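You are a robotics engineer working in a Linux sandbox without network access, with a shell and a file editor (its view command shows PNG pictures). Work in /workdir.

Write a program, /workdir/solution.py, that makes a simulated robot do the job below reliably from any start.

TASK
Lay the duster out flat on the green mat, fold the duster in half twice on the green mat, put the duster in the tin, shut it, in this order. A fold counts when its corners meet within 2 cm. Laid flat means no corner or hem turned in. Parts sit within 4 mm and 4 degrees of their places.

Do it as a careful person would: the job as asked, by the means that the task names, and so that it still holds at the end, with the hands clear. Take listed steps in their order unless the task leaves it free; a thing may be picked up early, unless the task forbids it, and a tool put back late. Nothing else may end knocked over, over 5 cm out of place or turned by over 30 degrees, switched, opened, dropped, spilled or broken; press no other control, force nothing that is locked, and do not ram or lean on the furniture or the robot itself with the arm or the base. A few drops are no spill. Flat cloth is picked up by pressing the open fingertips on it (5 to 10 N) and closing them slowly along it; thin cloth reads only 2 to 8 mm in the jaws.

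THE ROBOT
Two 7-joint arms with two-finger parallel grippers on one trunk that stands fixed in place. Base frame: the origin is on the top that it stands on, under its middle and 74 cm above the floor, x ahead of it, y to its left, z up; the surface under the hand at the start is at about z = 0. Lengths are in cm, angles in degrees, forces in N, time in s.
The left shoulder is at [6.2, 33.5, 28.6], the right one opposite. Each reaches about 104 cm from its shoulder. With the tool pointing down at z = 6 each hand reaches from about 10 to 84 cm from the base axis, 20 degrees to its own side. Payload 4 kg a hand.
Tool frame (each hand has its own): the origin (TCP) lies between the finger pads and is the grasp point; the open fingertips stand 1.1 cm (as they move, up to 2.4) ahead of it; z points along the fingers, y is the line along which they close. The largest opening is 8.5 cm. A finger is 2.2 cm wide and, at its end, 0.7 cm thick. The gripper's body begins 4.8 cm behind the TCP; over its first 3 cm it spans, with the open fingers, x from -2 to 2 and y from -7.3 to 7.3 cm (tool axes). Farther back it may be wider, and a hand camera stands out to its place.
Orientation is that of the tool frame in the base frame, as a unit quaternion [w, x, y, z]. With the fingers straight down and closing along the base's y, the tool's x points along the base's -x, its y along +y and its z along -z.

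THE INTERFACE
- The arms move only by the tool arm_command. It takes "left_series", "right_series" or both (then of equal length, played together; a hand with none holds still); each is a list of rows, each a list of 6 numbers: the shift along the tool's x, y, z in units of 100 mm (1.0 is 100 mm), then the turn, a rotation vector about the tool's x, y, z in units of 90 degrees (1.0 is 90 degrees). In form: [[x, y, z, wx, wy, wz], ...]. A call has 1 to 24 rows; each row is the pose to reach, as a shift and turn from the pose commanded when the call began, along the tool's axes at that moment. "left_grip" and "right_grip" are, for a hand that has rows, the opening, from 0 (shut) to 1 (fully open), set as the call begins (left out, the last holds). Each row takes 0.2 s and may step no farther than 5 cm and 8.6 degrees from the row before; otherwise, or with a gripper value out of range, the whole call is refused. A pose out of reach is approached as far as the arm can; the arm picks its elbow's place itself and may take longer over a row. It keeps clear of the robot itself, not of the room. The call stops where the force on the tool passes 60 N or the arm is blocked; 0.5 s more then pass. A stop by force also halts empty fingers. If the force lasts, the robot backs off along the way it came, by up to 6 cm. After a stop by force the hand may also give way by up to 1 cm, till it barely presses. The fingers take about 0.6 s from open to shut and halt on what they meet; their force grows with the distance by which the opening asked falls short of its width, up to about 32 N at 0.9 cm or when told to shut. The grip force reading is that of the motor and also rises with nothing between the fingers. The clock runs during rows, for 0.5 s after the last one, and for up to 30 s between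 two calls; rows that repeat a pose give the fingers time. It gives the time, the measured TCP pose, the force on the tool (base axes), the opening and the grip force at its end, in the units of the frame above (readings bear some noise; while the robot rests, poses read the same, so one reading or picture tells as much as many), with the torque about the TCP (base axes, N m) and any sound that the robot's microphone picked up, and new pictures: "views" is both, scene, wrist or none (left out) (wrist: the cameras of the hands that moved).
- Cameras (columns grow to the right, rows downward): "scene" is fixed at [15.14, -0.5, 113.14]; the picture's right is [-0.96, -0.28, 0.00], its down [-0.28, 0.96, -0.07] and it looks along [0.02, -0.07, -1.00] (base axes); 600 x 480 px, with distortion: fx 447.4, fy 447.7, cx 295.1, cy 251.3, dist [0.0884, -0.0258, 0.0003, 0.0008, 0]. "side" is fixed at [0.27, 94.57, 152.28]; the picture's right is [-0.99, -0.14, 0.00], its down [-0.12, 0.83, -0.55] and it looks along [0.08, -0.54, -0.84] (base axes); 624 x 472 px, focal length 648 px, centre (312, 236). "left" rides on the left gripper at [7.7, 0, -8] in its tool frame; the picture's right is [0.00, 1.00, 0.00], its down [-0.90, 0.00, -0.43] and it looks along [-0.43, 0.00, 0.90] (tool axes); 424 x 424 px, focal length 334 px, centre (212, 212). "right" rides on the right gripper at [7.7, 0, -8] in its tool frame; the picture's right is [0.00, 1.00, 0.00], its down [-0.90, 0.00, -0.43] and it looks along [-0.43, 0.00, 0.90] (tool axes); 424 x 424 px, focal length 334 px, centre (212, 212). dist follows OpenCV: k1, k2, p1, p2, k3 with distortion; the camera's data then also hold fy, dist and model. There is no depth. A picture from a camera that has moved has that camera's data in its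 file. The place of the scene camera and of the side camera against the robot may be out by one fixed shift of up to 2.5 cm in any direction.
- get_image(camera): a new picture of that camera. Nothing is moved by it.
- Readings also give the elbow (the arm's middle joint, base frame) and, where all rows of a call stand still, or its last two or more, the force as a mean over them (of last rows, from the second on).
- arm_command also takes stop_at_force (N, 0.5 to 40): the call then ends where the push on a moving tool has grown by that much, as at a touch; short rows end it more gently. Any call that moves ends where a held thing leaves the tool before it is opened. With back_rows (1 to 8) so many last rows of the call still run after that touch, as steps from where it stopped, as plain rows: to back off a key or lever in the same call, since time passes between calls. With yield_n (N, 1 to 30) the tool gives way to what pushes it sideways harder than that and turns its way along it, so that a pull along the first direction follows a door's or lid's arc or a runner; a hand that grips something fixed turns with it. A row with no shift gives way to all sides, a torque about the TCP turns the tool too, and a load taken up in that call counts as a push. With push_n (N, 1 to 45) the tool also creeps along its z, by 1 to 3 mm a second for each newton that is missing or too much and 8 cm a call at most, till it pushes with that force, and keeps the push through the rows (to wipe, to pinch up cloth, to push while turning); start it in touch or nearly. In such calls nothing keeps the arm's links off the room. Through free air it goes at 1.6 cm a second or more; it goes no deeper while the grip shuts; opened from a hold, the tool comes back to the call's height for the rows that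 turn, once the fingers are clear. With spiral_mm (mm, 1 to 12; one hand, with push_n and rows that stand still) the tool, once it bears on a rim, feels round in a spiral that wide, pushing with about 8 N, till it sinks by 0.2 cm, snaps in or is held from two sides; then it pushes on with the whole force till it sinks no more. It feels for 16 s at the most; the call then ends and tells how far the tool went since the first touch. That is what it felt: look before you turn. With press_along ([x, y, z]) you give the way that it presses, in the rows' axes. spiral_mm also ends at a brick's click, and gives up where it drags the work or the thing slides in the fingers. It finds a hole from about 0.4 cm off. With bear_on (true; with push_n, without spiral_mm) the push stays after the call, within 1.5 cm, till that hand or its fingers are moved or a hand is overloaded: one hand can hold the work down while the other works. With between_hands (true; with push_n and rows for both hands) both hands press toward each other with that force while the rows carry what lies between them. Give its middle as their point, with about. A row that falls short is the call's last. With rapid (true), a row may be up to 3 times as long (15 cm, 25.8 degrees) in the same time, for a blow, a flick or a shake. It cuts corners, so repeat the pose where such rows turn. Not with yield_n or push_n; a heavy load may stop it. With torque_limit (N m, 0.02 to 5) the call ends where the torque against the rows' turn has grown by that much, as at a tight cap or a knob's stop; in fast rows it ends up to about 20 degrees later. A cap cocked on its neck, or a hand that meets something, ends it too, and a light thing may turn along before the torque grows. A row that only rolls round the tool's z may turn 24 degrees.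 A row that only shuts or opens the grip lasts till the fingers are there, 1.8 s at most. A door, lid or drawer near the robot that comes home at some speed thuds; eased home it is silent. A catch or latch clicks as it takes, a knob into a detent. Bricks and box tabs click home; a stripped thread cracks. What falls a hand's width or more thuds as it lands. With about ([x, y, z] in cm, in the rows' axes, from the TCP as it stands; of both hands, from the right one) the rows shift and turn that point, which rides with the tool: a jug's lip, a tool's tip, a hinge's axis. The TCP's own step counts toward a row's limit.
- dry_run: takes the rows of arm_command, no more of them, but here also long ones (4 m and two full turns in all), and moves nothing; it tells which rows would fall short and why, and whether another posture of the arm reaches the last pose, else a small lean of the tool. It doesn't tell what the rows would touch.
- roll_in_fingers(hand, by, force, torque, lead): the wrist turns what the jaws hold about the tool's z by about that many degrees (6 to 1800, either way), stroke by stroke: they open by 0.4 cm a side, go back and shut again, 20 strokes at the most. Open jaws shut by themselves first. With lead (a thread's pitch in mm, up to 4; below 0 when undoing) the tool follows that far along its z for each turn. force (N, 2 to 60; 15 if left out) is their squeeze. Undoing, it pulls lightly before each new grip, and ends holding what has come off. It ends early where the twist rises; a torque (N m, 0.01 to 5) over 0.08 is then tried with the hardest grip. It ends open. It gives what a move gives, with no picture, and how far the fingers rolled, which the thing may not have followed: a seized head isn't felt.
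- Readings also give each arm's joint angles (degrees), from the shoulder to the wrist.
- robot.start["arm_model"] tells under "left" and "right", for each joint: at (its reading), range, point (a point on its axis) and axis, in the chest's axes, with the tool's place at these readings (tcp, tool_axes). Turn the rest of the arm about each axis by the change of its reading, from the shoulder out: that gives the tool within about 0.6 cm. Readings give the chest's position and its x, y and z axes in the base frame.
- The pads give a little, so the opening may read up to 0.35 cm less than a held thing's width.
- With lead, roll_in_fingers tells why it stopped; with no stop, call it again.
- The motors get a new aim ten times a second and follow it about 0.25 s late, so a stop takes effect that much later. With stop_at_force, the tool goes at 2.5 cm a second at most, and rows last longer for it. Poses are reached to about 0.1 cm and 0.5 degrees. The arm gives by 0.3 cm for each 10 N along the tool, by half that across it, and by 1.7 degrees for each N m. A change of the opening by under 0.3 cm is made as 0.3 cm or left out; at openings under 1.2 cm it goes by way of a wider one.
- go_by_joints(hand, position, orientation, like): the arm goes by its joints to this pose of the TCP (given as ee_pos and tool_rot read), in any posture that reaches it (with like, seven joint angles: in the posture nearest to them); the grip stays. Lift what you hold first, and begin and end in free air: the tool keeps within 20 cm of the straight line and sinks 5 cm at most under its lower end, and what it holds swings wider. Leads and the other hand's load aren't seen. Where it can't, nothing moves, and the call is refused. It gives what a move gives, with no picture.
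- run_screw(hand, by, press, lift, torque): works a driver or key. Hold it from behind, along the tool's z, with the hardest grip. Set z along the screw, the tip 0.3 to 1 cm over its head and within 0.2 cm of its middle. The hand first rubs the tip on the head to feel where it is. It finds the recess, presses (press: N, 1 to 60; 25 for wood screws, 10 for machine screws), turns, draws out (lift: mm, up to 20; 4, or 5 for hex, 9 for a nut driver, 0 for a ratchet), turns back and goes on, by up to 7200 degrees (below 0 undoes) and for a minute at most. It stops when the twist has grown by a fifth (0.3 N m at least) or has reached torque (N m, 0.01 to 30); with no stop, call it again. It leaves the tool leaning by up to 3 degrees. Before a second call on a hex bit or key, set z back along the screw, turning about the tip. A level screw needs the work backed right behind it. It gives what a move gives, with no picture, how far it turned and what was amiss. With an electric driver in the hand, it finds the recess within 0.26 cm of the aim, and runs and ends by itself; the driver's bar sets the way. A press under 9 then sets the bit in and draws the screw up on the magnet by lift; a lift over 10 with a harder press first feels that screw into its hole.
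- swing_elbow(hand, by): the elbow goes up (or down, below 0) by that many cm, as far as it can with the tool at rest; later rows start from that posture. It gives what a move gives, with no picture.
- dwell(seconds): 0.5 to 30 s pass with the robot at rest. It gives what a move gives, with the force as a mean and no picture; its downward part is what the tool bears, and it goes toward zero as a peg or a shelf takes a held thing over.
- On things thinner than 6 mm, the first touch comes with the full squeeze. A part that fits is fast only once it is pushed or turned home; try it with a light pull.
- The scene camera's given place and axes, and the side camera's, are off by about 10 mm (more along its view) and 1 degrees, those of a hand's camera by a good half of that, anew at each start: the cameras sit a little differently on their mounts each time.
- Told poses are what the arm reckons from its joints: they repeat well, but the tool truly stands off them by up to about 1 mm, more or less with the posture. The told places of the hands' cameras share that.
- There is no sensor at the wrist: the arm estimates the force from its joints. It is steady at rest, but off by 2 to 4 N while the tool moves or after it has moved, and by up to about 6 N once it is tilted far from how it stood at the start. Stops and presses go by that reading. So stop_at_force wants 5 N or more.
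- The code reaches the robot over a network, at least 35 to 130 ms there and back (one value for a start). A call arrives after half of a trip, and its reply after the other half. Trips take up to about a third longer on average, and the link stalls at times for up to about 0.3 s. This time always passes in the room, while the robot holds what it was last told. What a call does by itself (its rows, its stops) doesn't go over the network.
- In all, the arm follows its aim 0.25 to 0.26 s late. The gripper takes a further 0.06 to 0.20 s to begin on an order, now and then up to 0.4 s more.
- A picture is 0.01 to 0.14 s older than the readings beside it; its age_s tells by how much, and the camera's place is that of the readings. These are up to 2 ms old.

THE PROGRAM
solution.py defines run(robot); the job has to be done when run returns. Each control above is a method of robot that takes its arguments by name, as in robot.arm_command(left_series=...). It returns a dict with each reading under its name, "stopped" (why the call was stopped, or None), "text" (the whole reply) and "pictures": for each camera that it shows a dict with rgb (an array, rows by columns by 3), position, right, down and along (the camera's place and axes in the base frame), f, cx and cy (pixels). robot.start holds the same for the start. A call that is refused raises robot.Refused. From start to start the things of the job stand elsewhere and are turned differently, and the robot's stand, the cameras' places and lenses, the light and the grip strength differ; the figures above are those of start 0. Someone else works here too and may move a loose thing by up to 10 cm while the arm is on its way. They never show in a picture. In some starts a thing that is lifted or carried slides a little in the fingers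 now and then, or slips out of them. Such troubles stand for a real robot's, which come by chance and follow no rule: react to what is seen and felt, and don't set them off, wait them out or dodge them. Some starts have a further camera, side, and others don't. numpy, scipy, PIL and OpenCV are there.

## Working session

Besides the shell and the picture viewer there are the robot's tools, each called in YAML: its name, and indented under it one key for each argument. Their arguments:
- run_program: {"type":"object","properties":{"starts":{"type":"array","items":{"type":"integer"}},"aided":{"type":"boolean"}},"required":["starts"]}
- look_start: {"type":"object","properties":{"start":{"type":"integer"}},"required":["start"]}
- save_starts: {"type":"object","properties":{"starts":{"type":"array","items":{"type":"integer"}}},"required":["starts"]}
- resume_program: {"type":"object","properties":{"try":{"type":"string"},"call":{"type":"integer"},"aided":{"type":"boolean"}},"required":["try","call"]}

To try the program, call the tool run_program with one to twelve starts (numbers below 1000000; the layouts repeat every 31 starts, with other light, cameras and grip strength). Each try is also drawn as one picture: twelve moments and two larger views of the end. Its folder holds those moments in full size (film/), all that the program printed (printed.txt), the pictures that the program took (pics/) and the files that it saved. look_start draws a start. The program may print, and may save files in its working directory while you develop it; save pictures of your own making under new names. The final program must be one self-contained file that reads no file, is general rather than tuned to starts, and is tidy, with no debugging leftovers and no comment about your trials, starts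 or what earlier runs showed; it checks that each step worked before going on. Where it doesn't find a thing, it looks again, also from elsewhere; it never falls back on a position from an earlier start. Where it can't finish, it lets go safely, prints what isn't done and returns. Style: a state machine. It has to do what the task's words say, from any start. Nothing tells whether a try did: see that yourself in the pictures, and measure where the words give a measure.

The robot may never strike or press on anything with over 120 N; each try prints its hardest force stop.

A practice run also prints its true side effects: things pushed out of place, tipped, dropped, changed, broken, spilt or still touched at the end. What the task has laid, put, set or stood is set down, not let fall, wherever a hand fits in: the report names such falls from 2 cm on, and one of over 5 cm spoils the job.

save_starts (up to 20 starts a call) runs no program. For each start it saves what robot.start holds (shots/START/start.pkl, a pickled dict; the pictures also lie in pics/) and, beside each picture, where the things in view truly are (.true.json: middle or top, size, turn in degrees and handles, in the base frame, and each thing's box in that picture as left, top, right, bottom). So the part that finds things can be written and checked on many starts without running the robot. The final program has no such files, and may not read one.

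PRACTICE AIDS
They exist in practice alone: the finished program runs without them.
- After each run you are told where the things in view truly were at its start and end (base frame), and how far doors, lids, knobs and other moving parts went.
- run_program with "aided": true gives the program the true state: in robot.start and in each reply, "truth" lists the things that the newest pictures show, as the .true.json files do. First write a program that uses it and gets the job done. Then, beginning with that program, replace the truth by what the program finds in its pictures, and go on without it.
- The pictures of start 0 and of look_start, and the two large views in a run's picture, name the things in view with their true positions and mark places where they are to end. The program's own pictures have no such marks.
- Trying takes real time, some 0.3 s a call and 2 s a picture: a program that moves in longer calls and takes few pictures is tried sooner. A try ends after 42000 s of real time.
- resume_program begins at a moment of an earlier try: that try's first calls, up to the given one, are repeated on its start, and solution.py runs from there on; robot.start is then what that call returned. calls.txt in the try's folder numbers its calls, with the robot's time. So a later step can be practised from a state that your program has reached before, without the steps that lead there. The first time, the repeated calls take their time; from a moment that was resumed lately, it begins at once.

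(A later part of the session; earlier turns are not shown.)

```bash
cd /workdir && cat dev/core.py dev/arms.py
```

```text
from collections import namedtuple
from itertools import product

import cv2
import numpy as np
from scipy.ndimage import gaussian_filter1d, maximum_filter1d
from scipy.optimize import least_squares, minimize
from scipy.spatial.transform import Rotation as Rot

# ---------------------------------------------------------------- geometry

HANDS = ("left", "right")
OTHER = {"left": "right", "right": "left"}
SHOULDER = {"left": np.array([6.0, 33.0, 28.6]), "right": np.array([6.0, -33.0, 28.6])}
UPPER_ARM, FOREARM, WRIST_TO_TCP = 42.1, 31.5, 31.0
TCP_TO_TIP = 2.3
FULL_OPENING, FINGER, FINGER_LINK = 8.5, 0.7, 5.7
SAFE_GAP = 2.5
UP = np.array([0, 0, 1.0, 0, 0, 0])

# Balls that enclose the hand: x, y, z in the tool frame, and radius.
HAND_BALLS = np.array([
    [0, 1.8, 0.6, 1.3], [0, -1.8, 0.6, 1.3], [0, 2.4, -2.2, 1.7], [0, -2.4, -2.2, 1.7],
    [0, 4.6, -6.3, 2.5], [0, -4.6, -6.3, 2.5], [0, 0, -6.3, 2.8], [0, 0, -11, 4.4], [-4.2, 0, -10.5, 2.6],
    [7.9, 0, -9.3, 2.2], [4.8, 2.6, -15, 2.7], [4.8, -2.6, -15, 2.7],
    [0, 0, -17.5, 4.3], [0, 0, -24, 4.3], [0, 0, -31, 5.5]])

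# The robot's fixed parts as rods: one end, other end, radius.
FIXED_RODS = [((6, 33, 0), (6, 33, 16), 4.8), ((6, -33, 0), (6, -33, 16), 4.8),
              ((6, 33, 16), (6, 33, 29), 6.2), ((6, -33, 16), (6, -33, 29), 6.2),
              ((0, 0, -1), (0, 0, 0), 5.6), ((0, 0, 0), (0, 0, 9), 3.2), ((6.6, -2.2, 12), (6.6, 2.2, 12), 1.5),
              ((6.6, 2.2, 12), (-10, 2.2, 12), 1.5), ((6.6, -2.2, 12), (-10, -2.2, 12), 1.5),
              ((0, 0, 12), (-16, 0, 74), 2.8)]


def unit(deg):
    return np.array([np.cos(np.radians(deg)), np.sin(np.radians(deg))])


def heading(v):
    return np.degrees(np.arctan2(v[1], v[0]))


def nearest(angle, to, period=360):
    return to + (angle - to + period / 2) % period - period / 2


def dist(a, b):
    return float(np.linalg.norm(np.asarray(a, float) - b))


def pose(xy, z, yaw, lean=0.0, toward=0.0):
    """Fingertip place, heading of the hand's camera side, and lean of the hand's body."""
    return np.r_[xy[0], xy[1], z, yaw, lean * unit(toward)]


def turned(p, xy, turn):
    """Pose p, taken level to another place and turned about the upright."""
    return pose(xy, p[2], p[3] + turn, np.hypot(*p[4:]), heading(p[4:]) + turn)


def lean_matrix(p):
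    return Rot.from_rotvec(np.c_[-p[:, 5], p[:, 4], np.zeros(len(p))], degrees=True).as_matrix()


def frames(poses):
    """TCP places and tool rotations of poses."""
    p = np.atleast_2d(poses)
    turn = Rot.from_euler("z", p[:, 3:4], degrees=True).as_matrix() * [1, -1, -1]
    rot = lean_matrix(p) @ turn
    return p[:, :3] - TCP_TO_TIP * rot[:, :, 2], rot


def posture(hand, poses):
    """Elbow-up joint angles (degrees, signs of the left arm), elbows and wrists of poses."""
    tcp, rot = frames(poses)
    wrist = tcp - WRIST_TO_TCP * rot[:, :, 2]
    v = wrist - SHOULDER[hand]
    span = np.linalg.norm(v, axis=1)
    swing = np.arctan2(v[:, 1], v[:, 0])
    bend = np.arccos(np.clip((span**2 - UPPER_ARM**2 - FOREARM**2) / (2 * UPPER_ARM * FOREARM), -1, 1))
    lift = np.arccos(v[:, 2] / span) - np.arctan2(FOREARM * np.sin(bend), UPPER_ARM + FOREARM * np.cos(bend))
    upper = Rot.from_euler("ZY", np.c_[swing, lift]).as_matrix()[:, :, 2]
    m = Rot.from_euler("ZY", np.c_[swing, lift + bend]).as_matrix().transpose(0, 2, 1) @ (rot * [-1, -1, 1])
    angles = np.c_[-swing, lift, 0 * lift, bend, np.arctan2(m[:, 1, 2], m[:, 0, 2]),
                   np.arccos(np.clip(m[:, 2, 2], -1, 1)), np.arctan2(m[:, 2, 1], -m[:, 2, 0])]
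    angles = np.degrees(angles)
    angles[:, 6] = nearest(angles[:, 6], -angles[:, 0] - np.atleast_2d(poses)[:, 3])
    return angles, SHOULDER[hand] + UPPER_ARM * upper, wrist


def foresee(hand, angles, poses):
    """Joint angles and elbows along poses, each reached with the least motion of the joints, as the arm does it."""
    signs = [-1, 1, 1, 1, 1, 1, 1]
    q, course = np.radians(angles) * signs, []
    for wrist, goal in zip(posture(hand, poses)[2], frames(poses)[1] * [-1, -1, 1]):
        for _ in range(2):
            rot, axes = np.eye(3), []
            for k, angle in enumerate(q):
                axes.append(rot[:, 2 - k % 2])
                rot = Rot.from_rotvec(angle * axes[-1]).as_matrix() @ rot
            elbow, fore = SHOULDER[hand] + UPPER_ARM * axes[2], FOREARM * axes[4]
            levers = [elbow + fore - SHOULDER[hand]] * 3 + [fore] + [0 * fore] * 3
            error = np.r_[wrist - elbow - fore, Rot.from_matrix(goal @ rot.T).as_rotvec()]
            q = q + np.linalg.pinv(np.c_[np.cross(axes, levers), axes].T) @ error
        course.append(np.r_[np.degrees(q) * signs, elbow])
    return np.hsplit(np.array(course), [7])


def unwound(hand, poses):
    """Poses with their yaw counted so that the last joint is within half a turn of its middle."""
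    p = np.array(poses, float)
    p[..., 3] += 360 * np.round(posture(hand, p)[0][:, 6] / 360).reshape(p.shape[:-1])
    return p


def roll_excess(hand, xy, yaw):
    """By how much an upright hand's yaw has to change for its last joint to stay well within range."""
    roll = posture(hand, pose(xy, 10, yaw))[0][0, 6]
    return roll - np.clip(roll, -155, 155)


def joint_margin(hand, poses):
    """Degrees left to the nearest joint limit or awkward posture."""
    q = posture(hand, poses)[0]
    return np.min([141 - q[:, 3], q[:, 3] - 15, q[:, 5] - 8, 114 - q[:, 5],
                   170 - abs(q[:, 6]), 110 - abs(q[:, 4])], axis=0)


def arm_balls(hand, poses, elbow=None):
    """Centres (pose, ball, xyz) and radii of balls round the hand, forearm and upper arm."""
    tcp, rot = frames(poses)
    _, guess, wrist = posture(hand, poses)
    elbow = guess if elbow is None else np.atleast_2d(elbow)
    parts = [tcp[:, None] + np.einsum("nij,bj->nbi", rot, HAND_BALLS[:, :3]),
             np.stack([wrist + (elbow - wrist) * t for t in (0.25, 0.5, 0.75, 1)], 1),
             np.stack([elbow + (SHOULDER[hand] - elbow) * t for t in (0.2, 0.4, 0.6)], 1)]
    return np.concatenate(parts, 1), np.r_[HAND_BALLS[:, 3], 4.5, 4.5, 5.5, 6.5, 6.0, 5.5, 5.5]


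def rod_distance(points, a, b):
    a, ab = np.asarray(a, float), np.subtract(b, a)
    t = np.clip((points - a) @ ab / (ab @ ab), 0, 1)
    return np.linalg.norm(points - a - t[..., None] * ab, axis=-1)


def ball_gap(first, second):
    (a, ra), (b, rb) = first, second
    gaps = np.linalg.norm(a[:, :, None] - b[:, None], axis=-1) - ra[:, None] - rb
    return gaps.min(axis=(1, 2))


class Rect:
    """A rectangle that lies level, with the height of its top."""

    def __init__(self, centre, yaw, size, top=0.0):
        self.centre, self.yaw, self.top = np.array(centre[:2], float), float(yaw), top
        self.size = np.broadcast_to(np.asarray(size, float), 2)

    def axes(self):
        return np.array([unit(self.yaw), unit(self.yaw + 90)])

    def at(self, u, v):
        return self.centre + np.array([u, v]) @ self.axes()

    def facing(self, yaw):
        """The same rectangle, with its first axis the one nearest to yaw."""
        quarters = round((nearest(self.yaw, yaw, 90) - self.yaw) / 90)
        return Rect(self.centre, self.yaw + 90 * quarters, np.roll(self.size, quarters), self.top)

    def corners(self):
        return np.array([self.at(*(self.size / 2 * s)) for s in ((1, 1), (-1, 1), (-1, -1), (1, -1))])

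    def rim(self, count=3):
        """Points round the outline, so many to a side."""
        corners = self.corners()
        return np.vstack([np.linspace(a, b, count, endpoint=False) for a, b in zip(corners, np.roll(corners, -1, 0))])

    def outside(self, xy):
        """Signed distance of points from the outline, below zero inside."""
        d = abs((np.asarray(xy)[..., :2] - self.centre) @ self.axes().T) - self.size / 2
        return np.linalg.norm(np.maximum(d, 0), axis=-1) + np.minimum(d.max(axis=-1), 0)

    def gap(self, points):
        return np.hypot(np.maximum(self.outside(points), 0), np.maximum(points[..., 2] - self.top, 0))


def clearance(hand, poses, boxes=()):
    """Smallest gap of the arm to the table, the robot's fixed parts, its own upper arm and boxes."""
    centres, radii = arm_balls(hand, poses)
    n = len(HAND_BALLS)
    gaps = [(centres[:, 2:, 2] - radii[2:]).min(1) + 1.0,
            ball_gap((centres[:, :n - 1], radii[:n - 1]), (centres[:, -3:], radii[-3:]))]
    gaps += [(rod_distance(centres[:, :-2], a, b) - r - radii[:-2]).min(1) for a, b, r in FIXED_RODS]
    gaps += [(box.gap(centres) - radii).min(1) for box in boxes]
    return np.min(gaps, axis=0)


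def room_for(hand, poses, boxes, other=None):
    """Gap (cm) of poses to everything, the other arm's balls included; limits count as gaps."""
    gaps = [clearance(hand, poses, boxes), 1 + joint_margin(hand, poses) / 3,
            (56 - np.linalg.norm(np.atleast_2d(poses)[:, 4:], axis=1)) / 4]
    if other is not None:
        gaps.append(ball_gap(arm_balls(hand, poses), other))
    return np.min(gaps, axis=0)


SWERVES = np.array([(0, 0, 0, yaw, x, y) for yaw in range(-40, 41, 20) for x in range(-40, 41, 8)
                    for y in range(-40, 41, 8) if np.hypot(x, y) <= 42], float)
SWERVE_COST = ((SWERVES / [1, 1, 1, 40, 24, 24])**2).sum(1)
SWERVE_STEP = (SWERVES[:, None, 3:] - SWERVES[:, 3:]) / [20, 8, 8]
SWERVE_STEP = np.where(abs(SWERVE_STEP).max(-1) > 1, np.inf, 0.4 * (SWERVE_STEP**2).sum(-1))


def swerve(hand, poses, boxes, other, fixed_end):
    """Leans and turns the hand along a fingertip path as little as keeps the arm clear."""
    cost, came_from = np.where(SWERVE_COST == 0, 0, np.inf), []
    for i in range(1, len(poses)):
        beside = other and (other[0][[min(i, len(other[0]) - 1)]], other[1])
        room = room_for(hand, poses[i] + SWERVES, boxes, beside)
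        total = cost[:, None] + SWERVE_STEP
        came_from.append(total.argmin(0))
        cost = total.min(0) + SWERVE_COST + 3 * np.maximum(SAFE_GAP - room, 0)**2
    chosen = [SWERVE_COST.argmin() if fixed_end else cost.argmin()]
    for back in came_from[::-1]:
        chosen.append(back[chosen[-1]])
    offsets = SWERVES[chosen[::-1]]
    offsets[1:-1] = (offsets[:-2] + 2 * offsets[1:-1] + offsets[2:]) / 4
    return poses + offsets


# ---------------------------------------------------------------- arms

MIRROR = {"left": np.ones(7), "right": np.array([-1, 1, -1, 1, -1, 1, -1])}
JOINT_LIMITS = np.array([175, 126, 175, 145, 175, 117, 175])
ELBOW_ROOM = 14.0
SWING_HEIGHT = 16.0


class Trouble(Exception):
    """A step did not go as planned."""


class Arms:
    """Moves both hands through poses given in the base frame."""

    def __init__(self, robot):
        self.robot, self.reading = robot, robot.start
        self.boxes, self.shut = [], dict.fromkeys(HANDS, False)

    def tcp(self, hand):
        w, x, y, z = self.reading[hand + "_tool_rot"]
        return np.array(self.reading[hand + "_ee_pos"], float), Rot.from_quat([x, y, z, w]).as_matrix()

    def width(self, hand):
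        return self.reading[hand + "_grip_width"]

    def holds(self, hand):
        """Whether the fingers are shut on something."""
        return self.shut[hand] and self.width(hand) > 0.015

    def force(self, hand):
        return np.array(self.reading[hand + "_wrist_force"], float)

    def where(self, hand):
        """The hand's pose, with its yaw counted the way the last joint has turned."""
        place, rot = self.tcp(hand)
        p = pose(place + TCP_TO_TIP * rot[:, 2], place[2] + TCP_TO_TIP * rot[2, 2], 0,
                 np.degrees(np.arccos(np.clip(-rot[2, 2], -1, 1))), heading(-rot[:, 2]))
        p[3] = heading((lean_matrix(p[None])[0].T @ rot)[:, 0])
        q = posture(hand, p)[0][0]
        turned = self.reading[hand + "_joint angles"][6] * MIRROR[hand][6]
        p[3] += 360 * np.round((q[6] - turned) / 360)
        return p

    def balls(self, hand):
        return arm_balls(hand, self.where(hand), self.reading[hand + "_elbow"])

    def trace(self, routes, step=3.5, turn=7.5):
        """Evenly spaced poses from where the hands are through their waypoints."""
        ways = {h: [self.where(h)] + list(np.atleast_2d(r)) for h, r in routes.items()}
        legs = max(map(len, ways.values()))
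        ways = np.array([w + w[-1:] * (legs - len(w)) for w in ways.values()])
        rows = []
        for a, b in zip(ways.swapaxes(0, 1)[:-1], ways.swapaxes(0, 1)[1:]):
            lean = np.linalg.norm(np.vstack([a, b])[:, 4:], axis=1).max()
            spin = np.linalg.norm((b - a)[:, 3:], axis=1).max() * (1 + lean / 220)
            shift = np.linalg.norm((b - a)[:, :3], axis=1).max() + TCP_TO_TIP * np.radians(spin) / 2
            n = int(np.ceil(max(shift / step, spin / turn, 1)))
            rows += [a + (b - a) * k / n for k in range(1, n + 1)]
        return dict(zip(routes, np.array(rows).swapaxes(0, 1)))

    def series(self, hand, poses):
        place, rot = self.tcp(hand)
        places, rots = frames(poses)
        turns = Rot.from_matrix(rot.T @ rots).as_rotvec(degrees=True)
        return np.c_[(places - place) @ rot / 10, turns / 90].tolist()

    def play(self, rows, grip=None, views="none", **options):
        """Runs rows of poses, in as many calls as they need; False if a call was stopped."""
        count = len(next(iter(rows.values())))
        self.shut.update({h: opening == 0 for h, opening in (grip or {}).items()})
        for part in np.array_split(np.arange(count), -(-count // 24)):
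            call = {h + "_series": self.series(h, r[part]) for h, r in rows.items()}
            call.update({h + "_grip": opening / FULL_OPENING for h, opening in (grip or {}).items()})
            self.reading = self.robot.arm_command(views=views if part[-1] == count - 1 else "none", **call, **options)
            stopped = self.reading["stopped"] or ""
            self.shut.update({h: False for h in rows if "thing left the tool" in stopped and h + " hand" in stopped})
            if stopped or "out of reach" in self.reading["text"]:
                return False
        return True

    def move(self, routes, step=3.5, turn=7.5, **options):
        return self.play(self.trace(routes, step, turn), **options)

    def hold(self, hands, rows, **options):
        return self.play({h: np.tile(self.where(h), (rows, 1)) for h in hands}, **options)

    def margin(self, rows):
        """Smallest gap (cm) along rows of poses; near joint limits count as small gaps."""
        balls = {h: arm_balls(h, rows[h]) if h in rows else self.balls(h) for h in HANDS}
        gaps = [ball_gap(balls["left"], balls["right"])]
        for hand, poses in rows.items():
            gaps += [clearance(hand, poses, self.boxes), 1 + joint_margin(hand, poses) / 3]
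        return np.min(gaps, axis=0)

    def steer(self, routes, fixed_end=True, step=2.5):
        """Poses along the routes, with the hands leaned and turned where they lack room."""
        plain = {h: np.vstack([self.where(h), r]) for h, r in self.trace(routes, step, 7.5).items()}
        rows = dict(plain)
        for mind_other in (False, True):
            for hand in rows:
                other = arm_balls(OTHER[hand], rows[OTHER[hand]]) if OTHER[hand] in rows else self.balls(OTHER[hand])
                if OTHER[hand] in rows and not mind_other:
                    other = None
                if room_for(hand, rows[hand], self.boxes, other)[2:].min(initial=np.inf) < SAFE_GAP - 0.7:
                    rows[hand] = swerve(hand, plain[hand], self.boxes, other, fixed_end)
        return {h: r[1:] for h, r in rows.items()}

    def set_posture(self, hand, p):
        """Takes the arm to pose p with its elbow straight up."""
        place, rot = frames(p)
        angles = posture(hand, p)[0][0] * MIRROR[hand]
        x, y, z, w = Rot.from_matrix(rot[0]).as_quat()
        self.reading = self.robot.go_by_joints(hand=hand, position=place[0].tolist(),
                                               orientation=[float(w), float(x), float(y), float(z)],
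                                               like=angles.tolist())

    def touch(self, hand, p, force=5):
        """Lowers a hand toward pose p till it meets something; False if it meets nothing."""
        return not self.move({hand: p}, step=0.5, stop_at_force=force)

    def press(self, hand, poses, push, **options):
        """Runs rows of poses with the hand pushing straight down."""
        return self.play({hand: np.array(poses)}, push_n=float(np.clip(push, 2, 40)),
                         press_along=(-self.tcp(hand)[1][2]).tolist(), **options)

    def bear_on(self, hand, p, opening, push):
        """Sets the fingertips on what lies at pose p; gives the force reading that stands for no push."""
        self.move({hand: [p + 4 * UP, p + UP]}, step=2.5, grip={hand: opening})
        zero = np.clip(self.force(hand)[2], -1, 4)
        self.touch(hand, p - 1.6 * UP)
        self.press(hand, [self.where(hand)] * 2, zero + push)
        return zero

    def pinch(self, hand, p, opening, push, inward=None):
        """Presses the open fingertips down at pose p and closes them along what they stand on.

        If inward is given, the finger on that side pins all layers and the other pushes their edges up to it.
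        """
        def close(width, force, shift):
            self.press(hand, [self.where(hand) + pose(shift, 0, 0)] * 3, zero + force, grip={hand: width})

        zero, across, stages = self.bear_on(hand, p, opening, push), np.zeros(2), 1
        if inward is not None:
            across, stages = unit(inward), round((opening - 1.4) / 0.7)
        for width in np.linspace(opening, 1.4, stages + 1)[1:]:
            close(width, push, across * (opening - 1.4) / stages / 2)
        close(0.5, 4, 0.3 * across)
        close(0, 3, 0.15 * unit(p[3]))
        self.hold([hand], 1)
        self.move({hand: self.where(hand) + 0.6 * UP})
        return self.holds(hand)

    def glide(self, routes, fixed_end=True, step=3.5, **options):
        """Moves along routes with the hands leaned as they need; a way without room is refused."""
        rows = self.trace(self.steer(routes, fixed_end, step), 4.4, 7.9)
        if self.margin(rows)[2:].min(initial=np.inf) < -1.0:
            raise Trouble("there is no room for the arms")
        return self.play(rows, **options)

    def strain(self, hand, poses):
        """Whether the elbow would come near a wall along poses, and whether it would stray from being straight up."""
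        angles, elbows = foresee(hand, self.reading[hand + "_joint angles"] * MIRROR[hand], poses)
        _, lift, roll, *_ = angles[-1]
        return (min(box.gap(elbows).min() for box in self.boxes) < ELBOW_ROOM,
                abs(roll) > np.clip(25 + 1.5 * lift, 25, 70) or (abs(angles) > JOINT_LIMITS - 2).any())

    def swing(self, hand, goal, **options):
        """Takes an empty hand to a pose by the arm's joints, which sets the elbow straight again."""
        start = self.where(hand)
        if start[2] < SWING_HEIGHT - 1:
            self.glide({hand: start + UP * (SWING_HEIGHT - start[2])}, fixed_end=False)
        try:
            self.set_posture(hand, goal + UP * max(SWING_HEIGHT - goal[2], 0))
        except self.robot.Refused:
            return False
        return self.glide({hand: goal}, **options)

    def way(self, hand, goal, height=11.0):
        """Rows from a hand to a pose, over what stands on the table and round the robot."""
        start = self.where(hand)
        near = dist(start[:2], goal[:2]) < 7
        rise, drop = (p + UP * max(0 if near else height - p[2], 0) for p in (start, goal))
        middle, best = (rise + drop) / 2, None
        for x, y, z in ((0, 0, 0), (10, 0, 6), (20, 0, 8), (10, -12, 6), (10, 12, 6), (0, 0, 16)):
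            route = [rise, middle + [x, y, z, 0, 0, 0], drop, goal]
            route = [b for a, b in zip([start] + route, route) if dist(a, b) > 0.01] or [goal]
            rows = self.trace(self.steer({hand: route}, step=4.0), 4.4, 7.9)
            gaps = self.margin(rows)
            merit = gaps[1:].min(initial=SAFE_GAP) - min(gaps[0], gaps[-1], SAFE_GAP)
            if best is None or merit > best[0]:
                best = merit, rows if gaps[1:].min(initial=SAFE_GAP) > -1.0 else None
            if merit > -1.2:
                break
        return best[1]

    def travel(self, hand, goal, **options):
        """Takes an empty hand to a pose."""
        rows = self.way(hand, goal)
        if rows and not any(self.strain(hand, rows[hand])) and self.play(rows, **options):
            return
        if not self.swing(hand, goal, **options):
            rows = self.way(hand, goal)
            if not rows or self.strain(hand, rows[hand])[0] or not self.play(rows, **options):
                raise Trouble(f"the {hand} hand does not get through")
```

```bash
cd /workdir && cat dev/tin.py dev/flat.py; cat k5.py; cat dev/st6.py dev/x3.py dev/spy.py
```

```text
# ---------------------------------------------------------------- the tin

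# Distance before the end, height and lean of the hand while it draws the hanging packet in over the tin's rim.
STOW_PATH = ((19, 19, 0), (18.5, 15, 0), (13, 13.5, 0), (8, 10, 0), (3, 5.8, -6), (0, 3, -14), (0, 1.6, -16))
KNOB_GRIP = 1.7
SEATED = 4.3


def free_place(tin, home, lid, zones):
    """The place nearest to home where the tin is out of some zones, and how much better it is than its own."""
    def overlap(box, other):
        return max(1 - min(other.outside(box.rim()).min(), box.outside(other.corners()).min()), 0)

    def cost(box):
        between = Rect((box.centre + tin.centre) / 2, (box.yaw + tin.yaw) / 2, TIN_SIDE)
        return (dist(box.centre, home.centre) + abs(box.yaw - yaw) / 6
                + 12 * sum(overlap(box, zone) for zone in zones)
                + 200 * (sum(overlap(box, solid) for solid in (lid, *ROOM[:2])) + overlap(between, lid)))

    yaw = nearest(home.yaw, tin.yaw, 90)
    shifts = product(range(-6, 25, 2), range(-26, 9, 2), (0, nearest(zones[0].yaw - yaw, 0, 90)))
    best = min((Rect(home.centre + [x, y], yaw + turn, TIN_SIDE, TIN_HEIGHT) for x, y, turn in shifts), key=cost)
    return best, cost(tin) - cost(best)


def move_tin(arms, scene, goal):
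    """Takes the tin by a wall and sets it down at goal."""
    hand, tin = "right", scene.tin
    turn, reach = goal.yaw - tin.yaw, (TIN_SIDE - TIN_WALL) / 2
    out = tin.yaw + np.repeat([0, 90, 180, 270], 2)
    poses = unwound(hand, [pose(tin.centre + reach * unit(a), 2.2, a + side) for a, side in zip(out, [90, -90] * 4)])
    ends = np.array([turned(p, goal.centre + reach * unit(a + turn), turn) for a, p in zip(out, poses)])
    room = np.minimum(room_for(hand, poses, ROOM), room_for(hand, ends, ROOM))
    best = (np.minimum(room, 5) - abs(poses[:, 3] - arms.where(hand)[3]) / 200).argmax()
    p, end = poses[best], ends[best]
    arms.travel(hand, p + 5 * UP, grip={hand: 3.6})
    if arms.move({hand: p}, step=1.0, stop_at_force=8):
        arms.hold([hand], 2, grip={hand: 0})
    if arms.holds(hand):
        arms.move({hand: [p + 1.2 * UP, end + 1.2 * UP]}, step=1.5, turn=5)
        arms.touch(hand, arms.where(hand) - 1.6 * UP, 6)
        tin.centre, tin.yaw = goal.centre + (arms.where(hand) - end)[:2], goal.yaw
    arms.hold([hand], 2, grip={hand: 3.0})
    arms.move({hand: arms.where(hand) + 9 * UP})


def take_packet(hands, outline, packet):
    """Pinches the folded duster at the middle of its second fold; gives how much of it that takes up."""
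    hands.scene.park("left")
    hands.take_layers("right", packet.centre, packet.yaw + 180, AT_PACKET, outline)
    return AT_PACKET.depth + AT_PACKET.opening / 2


def stow_packet(hands, outline, packet):
    """Lifts the folded duster by its second fold and draws it into the tin."""
    def route(way):
        end = tin.centre + last * unit(way)
        return [pose(end - before * unit(way), z, way + grip, lean, way) for before, z, lean in STOW_PATH]

    scene, arms, tin, hand = hands.scene, hands.arms, hands.scene.tin, "right"
    last = min(FOLDED / 2 + 0.7 - take_packet(hands, outline, packet), 4.2)
    p = arms.where(hand)
    grip = nearest(90, p[3] - packet.yaw, 180)
    hands.carry({hand: [pose(p[:2] - back * unit(packet.yaw), z, p[3]) + [0, 0, 0, 0, *(share * p[4:])]
                        for back, z, share in ((1, 5, 0.7), (3, 11, 0.3), (3, 19, 0))]})
    scene.mind(scene.lid)
    scene.duster = tin.centre
    way = min(nearest(tin.yaw + np.arange(0, 360, 90), packet.yaw),
              key=lambda way: ((way - packet.yaw) / 120)**2 + max(3 - room_for(hand, route(way), arms.boxes).min(), 0))
    for _ in range(3):
        way, aim = nearest(tin.yaw, way, 90), tin.centre
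        hands.carry({hand: pose(aim - 4 * unit(way), 19, way + grip)})
        if scene.follow(tin, [hands.eyes.snap(hand)]) > 0.2 and dist(tin.centre, aim) < 2:
            break
    way = nearest(tin.yaw, way, 90)
    hands.carry({hand: route(way)[:2]})
    hands.carry({hand: route(way)[2:]}, step=1.2, stop_at_force=12)
    arms.move({hand: [arms.where(hand) + pose(1.2 * unit(way), 0.3, 0)] * 3}, grip={hand: arms.width(hand) + 2.4})
    hands.lift(hand)
    scene.mind(tin, scene.lid)


def lies_in_tin(sight, tin):
    """Whether the duster is seen inside the tin, with nothing of it on or over the rim."""
    chart = Chart([sight], "yellow", tin.centre, 16, 0.15, z=TIN_HEIGHT, blue_hides=False)
    depth = tin.outside(chart.xy[chart.mask])
    inside, over = ((depth < -TIN_WALL).sum() * chart.cell**2, (depth > -TIN_WALL / 2).sum() * chart.cell**2)
    return inside > 80 and over < 0.6


def take_knob(arms, scene, knob, above, yaws, goal, turn=0.0):
    """Comes down on the lid's knob from a height and grips it, with the hand that has most room up to goal."""
    yaws, leans = np.array(list(product(yaws, range(-20, 21, 5)))).T
    heights = KNOB_GRIP + 1.1 * np.sin(np.radians(abs(leans)))
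    plans = []
    for hand in HANDS:
        poses = unwound(hand, [pose(knob, z, yaw, lean, yaw) for z, yaw, lean in zip(heights, yaws, leans)])
        ends = np.array([turned(p, goal, turn) for p in poses]) + SEATED * UP
        room = np.min([room_for(hand, q, ROOM) for q in (poses, (poses + ends) / 2, ends)], axis=0)
        cost = (2 * np.maximum(2 - room, 0)**2 + (leans / 10)**2 + 3 * (hand == "left")
                + abs(poses[:, 3] - arms.where(hand)[3]) / 200)
        plans.append((cost.min(), hand, poses[cost.argmin()]))
    _, hand, p = min(plans, key=lambda plan: plan[0])
    scene.park(OTHER[hand])
    arms.travel(hand, p + above * UP, grip={hand: 5.6})
    if arms.touch(hand, p):
        arms.move({hand: arms.where(hand) + 0.4 * UP})
    arms.hold([hand], 2, grip={hand: 0})
    if arms.width(hand) < 2:
        leave_knob(arms, hand)
        raise Trouble("the lid's knob does not come into the fingers")
    return hand


def leave_knob(arms, hand):
    arms.hold([hand], 2, grip={hand: 5.6})
    arms.move({hand: arms.where(hand) + 8 * UP})


def set_lid_down(arms, hand, place, turn=0.0):
    """Takes the lid, if it is still held, to a free place and sets it down there."""
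    lifted = arms.where(hand) * (1 - UP) + max(arms.where(hand)[2] + 1.5, KNOB_GRIP + SEATED + 3) * UP
    over = turned(lifted, place, turn)
    if arms.holds(hand) and arms.move({hand: [lifted, over]}, step=2.5, turn=5):
        arms.touch(hand, over * (1 - UP) + (KNOB_GRIP - 1.2) * UP, 9)


def put_lid_on(arms, scene):
    """Takes the lid by its knob and presses it onto the tin; True if it went home, else it is taken back."""
    tin, lid = scene.tin, scene.lid
    turn = nearest(tin.yaw - lid.yaw, 0, 90)
    hand = take_knob(arms, scene, lid.centre, 4, range(0, 360, 15), tin.centre, turn)
    start = arms.where(hand)
    seat = turned(start, tin.centre, turn) + SEATED * UP
    carried = arms.move({hand: [start + (SEATED + 1.8) * UP, seat + 1.8 * UP]}, step=2.5, turn=5)
    zero = np.clip(arms.force(hand)[2], -4, 4)
    home = carried and arms.touch(hand, seat - 0.9 * UP, 6) and abs(arms.where(hand)[2] - seat[2]) < 0.25
    if home:
        arms.press(hand, [arms.where(hand)] * 3, zero + 10)
    else:
        set_lid_down(arms, hand, lid.centre, -turn)
    leave_knob(arms, hand)
    return home


def take_lid_off(arms, scene, knob):
    """Takes a lid that lies askew on the tin, or leans on it, back to where it lay before."""
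    tin = scene.tin
    slope = heading([tin.outside(knob + step) - tin.outside(knob - step) for step in np.eye(2)])
    hand = take_knob(arms, scene, knob, 9, slope + np.add.outer([0, 180], [-15, 0, 15]).ravel(), scene.lid.centre)
    set_lid_down(arms, hand, scene.lid.centre)
    leave_knob(arms, hand)


# ---------------------------------------------------------------- laying flat

POSTS = (((6, 33), 4.7), ((0, 0), 5.4), ((6, -33), 4.7))
# The edge that the fingers hold ends so far ahead of them.
FLOP = 4.5
# Distance before the end and height of the hands on their way down; the lower hem first skims the table.
LAY_PATH = ((32, 30), (31, 24.8), (26, 23.2), (21, 20), (15, 15), (8, 9), (2.5, 4.2), (0, 2.0))
# Places against the mat's middle, each with the height at which hanging cloth passes it.
DRAG_PATH = (((6, -22), 38), ((9, -10), 25), ((15, 1), 13), ((16.7, 15), 4.5))


def spare(sheet, mat):
    """How far (cm) a sheet lies inside the mat and off the robot's feet."""
    feet = [sheet.outside(np.array(centre)) - radius for centre, radius in POSTS]
    return min(0.5 - mat.outside(sheet.corners()).max(), *feet)


def resting_place(sheet, mat):
    """The place on the mat that has room for a sheet and takes the least turning."""
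    def cost(v):
        room = min(spare(Rect(v[:2], v[2], sheet.size), mat), 1.5)
        return ((v[2] - sheet.yaw) / 40)**2 + dist(v[:2], sheet.centre) / 200 - room

    starts = [np.r_[mat.centre, sheet.yaw + turn] for turn in (-30, 0, 30)]
    fits = [minimize(cost, v, method="Nelder-Mead", options={"initial_simplex": v + np.eye(4, 3) * 3, "xatol": 0.05})
            for v in starts]
    v = min(fits, key=lambda fit: fit.fun).x
    return Rect(v[:2], v[2], sheet.size)


class Spreader:
    """Opens the duster and places it on the mat."""

    def __init__(self, hands):
        self.hands, self.arms, self.scene = hands, hands.arms, hands.scene

    def trail(self, hand, inward, hanging):
        """Draws the cloth that one hand holds over the mat, so that it trails behind and opens."""
        start = self.arms.where(hand)
        route, place, facing = [start + UP * max((38 if hanging else 4) - start[2], 0)], start[:2], inward
        for spot, z in DRAG_PATH[0 if hanging else 1:]:
            spot = self.scene.mat.at(*spot)
            facing = nearest(heading(place - spot) if len(route) > hanging else self.scene.mat.yaw - 105, facing)
            yaw = start[3] + facing - inward
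            route.append(pose(spot, z if hanging else 4.5, yaw + roll_excess(hand, spot, yaw)))
            place = spot
        self.hands.carry({hand: route + [route[-1] + pose(3.5 * unit(facing), -3.3, 0)]})
        self.arms.hold([hand], 2, grip={hand: 3.0})
        self.hands.lift(hand)

    def drag(self, outline, attempt):
        """Takes the duster by one point and trails it: flat where it lies before the mat, else hanging."""
        mat, tin = self.scene.mat, self.scene.tin
        way = unit(mat.yaw + 75)
        tips = outline.tips + [outline.farthest(heading(way) + turn) for turn in (0, -90, 180, 90)]
        hanging = attempt > 1 or (outline.centre - mat.centre) @ way > -15 or tin.outside(outline.rim).min() < 0.5
        if tin.outside(outline.centre) < 0:
            tips = [Tip(tin.centre - ON_TOP.depth * unit(tin.yaw), tin.yaw, 0)]
            self.scene.mind(self.scene.lid)
        plans = []
        for tip in tips:
            later = [(mat.at(*DRAG_PATH[-1][0]), nearest(mat.yaw - 97 - tip.inward, 0))]
            hand, p, cost = self.hands.nearer_hand(tip, ON_TOP, later, "left")
            plans.append((cost - 3 * tip.quality - (0 if hanging else tip.place @ way), hand, p, tip))
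        plans.sort(key=lambda plan: plan[0])
        _, hand, p, tip = plans[attempt % 2 if hanging and len(plans) > 1 else 0]
        self.scene.park(OTHER[hand])
        self.hands.take(hand, p, tip, ON_TOP, outline)
        self.trail(hand, tip.inward, hanging)
        self.scene.mind(tin, self.scene.lid)
        self.scene.duster = mat.at(11, -2)

    def plan_lay(self, outline, gentle, skip):
        """A pair of tips to lift the duster by: the best but for skip, or None if there is none."""
        tips = outline.tips + [outline.farthest(direction) for direction in range(0, 360, 45)]
        lines = []
        for right, left in product(tips, repeat=2):
            line = left.place - right.place
            along, length = nearest(heading(line), 45), np.linalg.norm(line)
            if 12 < length < SIDE + 2 and -55 < along < 130:
                side = np.sign(cross(line, outline.centre - right.place))
                askew = nearest(np.array([right.inward - side * 45, left.inward - side * 135]), along) - along
                merit = (right.quality + 0.1) * (left.quality + 0.1) * np.exp(-askew @ askew / 60**2)
                lines.append((merit * min(length / SIDE, 1)**2 * (1 if side > 0 else 0.3), along, {"left": left, "right": right}))
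        plans = []
        for merit, along, tips in sorted(lines, key=lambda line: -line[0])[:8]:
            pinches, later, sheet = {}, {}, self.laying_place()
            for hand, side in zip(HANDS, (1, -1)):
                off = nearest(along + 90 + side * 90 - tips[hand].inward, 0)
                square = tips[hand].quality > 0.3 and 15 < abs(off) < 85 and not gentle
                pinches[hand] = AT_CORNER._replace(askew=45 * np.sign(off)) if square else ON_TOP._replace(askew=off)
                later[hand] = [(sheet.at(side * (12.8 - pinches[hand].aside), SIDE / 2), sheet.yaw - along + off - pinches[hand].askew)]
            pair = Pair(self.hands, tips, pinches, later)
            if pair.cost < 14:
                plans.append((merit * np.exp(-pair.cost / 8), pair))
        return sorted(plans, key=lambda plan: -plan[0])[skip % len(plans)][1] if plans else None

    def laying_place(self):
        """Where both hands have room to lay the duster down: over the mat's far edge."""
        return Rect(self.scene.mat.at(8, -3.5), self.scene.mat.yaw + 14, SIDE)

    def lay(self, outline, pair):
        """Lifts the duster by two tips till it hangs, stretches it and trails it down."""
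        sheet, along = self.laying_place(), pair.along
        pair.take(outline)
        taut = SIDE - 0.8 - sum(pinch.aside for pinch in pair.pinches.values())
        pair.span = min(pair.span, taut - 4)
        pair.go([(pair.middle, 5, pair.along, 0)])
        for hand in HANDS:
            pair.yaws[hand] += nearest(along - pair.tips[hand].inward - pair.pinches[hand].askew, 0, 180) + pair.along - along
        stops = [(sheet.at(0, SIDE / 2 - FLOP - before), z, sheet.yaw, 0) for before, z in LAY_PATH]
        pair.go([(pair.middle, 20, pair.along, 0), (sheet.at(2, -12), 34, sheet.yaw, 0)])
        pair.stretch(taut)
        pair.go(stops[:1])
        pair.go(stops[1:], step=1.8)
        pair.release(5.0)
        self.scene.duster = sheet.centre

    def tug(self, outline, tip, shift, turn=0.0, curl=0.0):
        """Slides a tip along under the pressing fingertips, then strokes outward over what curls up there."""
        arms, end = self.arms, tip.place + shift + PRESSING.depth * unit(tip.inward + turn)
        hand, p, _ = self.hands.nearer_hand(tip, PRESSING, [(end, turn)], "right")
        self.scene.park(OTHER[hand])
        self.hands.compare(self.hands.hover(hand, p, PRESSING.opening), outline)
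        push = arms.bear_on(hand, p, PRESSING.opening, PRESSING.push) + PRESSING.push
        rows = arms.steer({hand: turned(arms.where(hand), end, turn)}, fixed_end=False)
        arms.press(hand, arms.trace(rows, 1.5, 6)[hand], push)
        if curl:
            raised = arms.where(hand) + 0.75 * UP
            stroke = arms.trace({hand: [raised, raised - pose((PRESSING.depth + curl) * unit(tip.inward), 0, 0)]}, 0.9)
            arms.play({hand: stroke[hand][:1 + np.cumprod(arms.margin(stroke)[1:] > 0.8).sum()]})
        self.hands.lift(hand)
        self.scene.duster = outline.centre + shift / 2

    def smooth(self, outline, sheet, tips, skip):
        """Draws the duster out where it falls shortest, at a corner or at the middle of a side."""
        tips = tips + [Tip(outline.rim_toward(outline.centre, way), way + 180, 0) for way in sheet.yaw + np.arange(0, 360, 90)]
        short = np.repeat([DIAGONAL, SIDE], 4) / 2 - [dist(tip.place, outline.centre) for tip in tips]
        across = short + short[[2, 3, 0, 1, 6, 7, 4, 5]]
        costs = [self.hands.nearer_hand(tip, PRESSING, (), "right")[2] / 4 + 0.3 * unit(tip.inward)[1] for tip in tips]
        k = np.argsort(costs - across - short / 2)[skip % len(tips)]
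        self.tug(outline, tips[k], -across[k] * unit(tips[k].inward), curl=np.clip(across[k], 0.5, 3))

    def place(self, outline, sheet, tips):
        """Slides the flat duster wholly onto the mat, by the corner that has the longest way out."""
        goal = resting_place(sheet, self.scene.mat)
        shifts = goal.corners() - [tip.place for tip in tips]
        k = np.argmin([shift @ unit(tip.inward) - np.linalg.norm(shift) / 2 for shift, tip in zip(shifts, tips)])
        self.tug(outline, tips[k], shifts[k], goal.yaw - sheet.yaw)
import sys; sys.path.insert(0,'/workdir')
from final import *
np.set_printoptions(precision=1,suppress=True,linewidth=160)
shape=Rect((24.7,15),90,(27.8,14.1)); way,side=shape.axes(); corner=np.array([31.75,1.2])
def reaching(aside, depth, z=1.3, opening=SCOOP_OPENING, tilt=SCOOP_TILT, roll=0): return edge_on(corner + depth * way + aside * side, z, shape.yaw, opening, tilt, roll)
def L(depth,aside,z,lx,ly,yaw): return unwound('left',np.r_[corner + depth * way + aside * side, z, yaw, lx,ly])
# thinner balls for shut left fingers
def balls(l):
    c,r=arm_balls('left',l); tcp,rot=frames(l); B=HAND_BALLS.copy(); B[:2,1]=[.4,-.4]; B[:2,3]=1.15; B[2:4,1]=[1.6,-1.6]
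    c[:,:len(B)]=tcp[:,None]+np.einsum('nij,bj->nbi',rot,B[:,:3]); r=r.copy(); r[:len(B)]=B[:,3]; return c,r
def gap(r,l):
    (a,ra),(b,rb)=arm_balls('right',r),balls(l); g=np.linalg.norm(a[0,:,None]-b[0,None],axis=-1)-ra[:,None]-rb; i,k=np.unravel_index(g.argmin(),g.shape); return f'{g.min():.1f}({i},{k})/{joint_margin("left",l)[0]:.0f}'
print('old',gap(reaching(4.8,3,roll=35),L(3.5,3.3,7,23,23,90)),gap(reaching(7.4,3,roll=17),L(3.1,2.5,5.2,23,23,90)),gap(reaching(10,3),L(2.4,1.8,2.6,23,23,90)))
for yaw in (0,180):
  for lx,ly in ((23,23),(15,30),(25,30),(30,20),(20,35)):
    print(yaw,lx,ly,*[gap(reaching(e,d,roll=35),L(3.9,2.2,H,lx,ly,yaw)) for H in (5.5,6.5) for e,d in ((4.8,3),(4.8,3.5),(5.5,3.5))],'|',gap(reaching(7.4,3.5,roll=17),L(3.3,1.7,4.4,lx,ly,yaw)),gap(reaching(10,3.5),L(2.8,1.2,2.4,lx,ly,yaw)), clearance('left',L(2.8,1.2,2.4,lx,ly,yaw)))
w=reaching(4.8,-13,9,tilt=-12,roll=35)
for yaw in (0,180): print('wait',gap(w,L(1.1,1,.5,0,-3,yaw)),gap(w,L(1.1,1,11.5,0,-3,yaw)),gap(w,L(1.1,6,11.5,0,-3,yaw)),posture('left',L(1.1,1,.5,0,-3,yaw))[0])
print()
for roll in (35,25):
 for yaw in (-40,-20,0,20,40):
  for lx,ly in ((0,25),(5,30),(10,30),(10,38)):
    print(roll,yaw,lx,ly,*[gap(reaching(e,d,roll=roll),L(3.9,2.2,H,lx,ly,yaw)) for H in (6,) for e,d in ((4.8,3),(4.8,3.5),(5.5,3.5))],'|',gap(reaching(7.4,3.5,roll=roll/2),L(3.3,1.7,4.6,lx,ly,yaw)),gap(reaching(10,3.5),L(2.8,1.2,2.6,lx,ly,yaw)))

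STARTS=[int(s) for s in '125 126 128 129 135 139 140 141 143 144 145 146'.split()]
def idx(): return STARTS.index(startno()) if startno() in STARTS else startno()%12
LIMIT.update(t=950,real=4600)
_begin=begin
def begin(robot):
    global AT_PACKET
    AT_PACKET=AT_PACKET._replace(opening=[5.2,6.2][idx()%2]); return _begin(robot)
_take_packet=take_packet
def take_packet(hands,outline,packet):
    note('>> S%d'%(idx()%2)); return _take_packet(hands,outline,packet)
watch(None,'straighten_strip',True)
def looking(name):
    f=getattr(Job,name)
    def g(self):
        LIMIT['look']=1; note('>> V aside',FLIP_ASIDE,'layers',DRAPE_SKEW)
        try: return f(self)
        finally: LIMIT['look']=0
    setattr(Job,name,g)
looking('fold_twice'); looking('stow')
_so=Job.start_over
def start_over(self):
    print('START OVER'); return _so(self)
Job.start_over=start_over

import os, sys, traceback, builtins
ROBOT=None; VIEWS=not os.environ.get('V')
def startno(): return int(os.getcwd().split('start')[-1])
def note(*a): ROBOT.note(*a)
def print(*a): builtins.print(*a); note('PRINT',*a)
def fmt(v):
    if isinstance(v,Rect): return f'R({v.centre.round(2).tolist()} {v.yaw:.1f} {v.size.round(1).tolist()} t{v.top:.1f})'
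    if isinstance(v,Tip): return f'Tip({v.place.round(1).tolist()} {v.inward:.0f} q{v.quality:.2f})'
    if isinstance(v,Outline): return f'Outline(a{v.area/784:.3f} open{v.open.mean() if len(v.open) else 0:.2f} {fmt(v.tips)})'
    if isinstance(v,Pair): return f'Pair(c{v.cost:.1f} along{v.along:.0f} {fmt(v.tips)} {fmt(v.poses)})'
    if isinstance(v,np.ndarray): return str(v.round(1).tolist())
    if isinstance(v,(list,tuple)): return '['+' '.join(fmt(x) for x in v)+']'
    if isinstance(v,dict): return '{'+' '.join(f'{k}:{fmt(x)}' for k,x in v.items())+'}'
    if isinstance(v,(float,np.floating)): return f'{v:.2f}'
    if isinstance(v,(str,int,bool,np.bool_,type(None))): return str(v)
    return '.'
def watch(owner,name,before=False):
    f=globals()[name] if owner is None else getattr(owner,name)
    def g(*a,**k):
        if before: note('>>',name,fmt([x for x in a if not isinstance(x,Outline)]))
        r=f(*a,**k)
        if not before: note('==',name,fmt([x for x in a if not isinstance(x,Outline)]),'->',fmt(r))
        return r
    if owner is None: globals()[name]=g
    else: setattr(owner,name,staticmethod(g) if isinstance(owner.__dict__[name],staticmethod) else g)
_play=Arms.play
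def play(self,rows,*a,**k):
    m=self.margin(rows)
    if len(m)>6 or m.min()<1: self.robot.note('  margin',m.min().round(1),'at',m.argmin(),'of',len(m),{h:np.round(r[-1]).tolist() for h,r in rows.items()})
    if m.min()<0.5 and os.environ.get('V'):
        for i in range(len(m)):
            if m[i]<0.5: builtins.print(self.robot.n+1,i,m[i].round(1),[(h[0],rows[h][i].round().astype(int).tolist(),float(clearance(h,rows[h][i],self.boxes).round(1)[0]),int(joint_margin(h,rows[h][i])[0])) for h in rows])
    if (len(rows)==2 or LIMIT.get('look') and self.holds(next(iter(rows)))) and not a and 'views' not in k and 'push_n' not in k and VIEWS: k['views']='both'
    return _play(self,rows,*a,**k)
Arms.play=play
def dump(job,state):
    sc=job.scene
    _pk.dump(dict(state=state,gains=job.eyes.gains,fixes=job.eyes.fixes,shut=job.arms.shut,duster=sc.duster,
        rects={k:getattr(sc,k) and vars(getattr(sc,k)) for k in('mat','tin','lid')},
        home=job.tin_home and vars(job.tin_home),job={k:v for k,v in vars(job).items() if isinstance(v,(int,bool))}),open(f'state{job.robot.n:03d}.pk','wb'))
def load(job,path):
    d=_pk.load(open(path,'rb')); sc=job.scene
    job.eyes.gains,job.eyes.fixes,job.arms.shut,sc.duster=d['gains'],d['fixes'],d['shut'],d['duster']
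    for k,v in d['rects'].items(): setattr(sc,k,v and Rect(**v))
    vars(job).update(d['job']); job.tin_home=d['home'] and Rect(**d['home']); sc.mind(sc.tin,sc.lid); dump(job,d['state']); return d['state']
class Enough(BaseException): pass
LIMIT=dict(t=900,real=4500)
def staged(name):
    f=getattr(Job,name)
    def g(self):
        if self.arms.reading['time']-self.robot.start['time']>LIMIT['t'] or _tm.time()-self.robot.t0>LIMIT['real']: raise Enough
        note('STATE',name,'after call',self.robot.n,'t',self.arms.reading['time']); dump(self,name)
        if os.environ.get('V'): builtins.print('STATE',name,self.robot.n,self.arms.reading['time'])
        return f(self)
    setattr(Job,name,g)
for _n in LEFT_TO_DO: staged(_n)
for _o,_n in ((Outline,'misfit'),(Outline,'flaws'),(Outline,'differs'),(Scene,'follow'),(Scene,'find_duster'),(Spreader,'plan_lay'),(Hands,'hover'),(Arms,'pinch'),
              (None,'free_place'),(None,'lies_in_tin'),(None,'put_lid_on'),(Scene,'find_knob'),(None,'knob_in'),(None,'resting_place')): watch(_o,_n)
for _o,_n in ((Spreader,'drag'),(Spreader,'lay'),(Spreader,'tug'),(Spreader,'smooth'),(Spreader,'place'),(Spreader,'trail'),(Pair,'take'),(Pair,'stretch'),(Pair,'release'),(Hands,'take'),(Hands,'scoop'),(None,'move_tin'),(None,'take_lid_off'),(Job,'let_go')): watch(_o,_n,True)
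def begin(robot):
    global ROBOT
    ROBOT=Spy(robot); return Job(ROBOT)
def guarded(f,*a):
    try: f(*a)
    except Enough: print('ENOUGH')
    except Exception: print(traceback.format_exc())
def run(robot): guarded(begin(robot).run)


import pickle as _pk, time as _tm
class Spy:
    def __init__(s,r):
        s._r=r; s.start=r.start; s.Refused=r.Refused; s.n=0; s.t0=_tm.time(); s.f=open('log.txt','w'); s.truth={}; s._keep(r.start)
    def note(s,*a): s.f.write(' '.join(map(str,a))+'\n'); s.f.flush()
    def _keep(s,r):
        for t in r.get('truth',[]) or []: s.truth[t['name']]=t if 'centre' in t else s.truth.get(t['name'],t)
        if r.get('pictures'):
            d=dict(r); d['pictures']={c:dict(p,rgb=cv2.imencode('.png',p['rgb'])[1]) for c,p in r['pictures'].items()}
            _pk.dump(d,open(f'r{s.n:03d}.pkl','wb'))
            for t in r.get('truth',[]) or []:
                if t['name'][:3]=='tin' and 'centre' in t: s.note('    B',t['name'],t['centre'],t['yaw'],t['tilt'])
                if t['name']=='duster': s.note('    T',t['own_corners'],'top',t['top_z'],'open',t['lies_open'],{k:v for k,v in t.items() if k not in('name','own_corners','top_z','lies_open','corners','box','centre')} or '')
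    def __getattr__(s,name):
        def f(**k):
            s.n+=1
            try: r=getattr(s._r,name)(**k)
            except s.Refused as e: s.note(s.n,name,'REFUSED',e); raise
            o={a:b for a,b in k.items() if not a.endswith('series') and a not in('press_along','orientation','like') and b!='none'}
            s.note(s.n,name[:4],f"t={r.get('time')} real={_tm.time()-s.t0:.0f}",o,(r.get('stopped') or '')[:110], r['text'][:300] if name=='dry_run' else [l for l in r['text'].split('\n') if 'reach' in l or not l.startswith(('time','left','right','chest')) and 'stopped' not in l] or '')
            for h in HANDS:
                if (h+'_series' in k or k.get('hand')==h) and h+'_ee_pos' in r:
                    s.note('   ',h[0],r[h+'_ee_pos'],'F',r[h+'_wrist_force'],*(('M',r[h+'_wrist_torque']) if 'push_n' in k else ()),'w',r[h+'_grip_width'],r[h+'_finger_force'],'q',[round(x) for x in r[h+'_joint angles']],'e',[round(x) for x in r[h+'_elbow']])
            s._keep(r)
            return r
        return f
```

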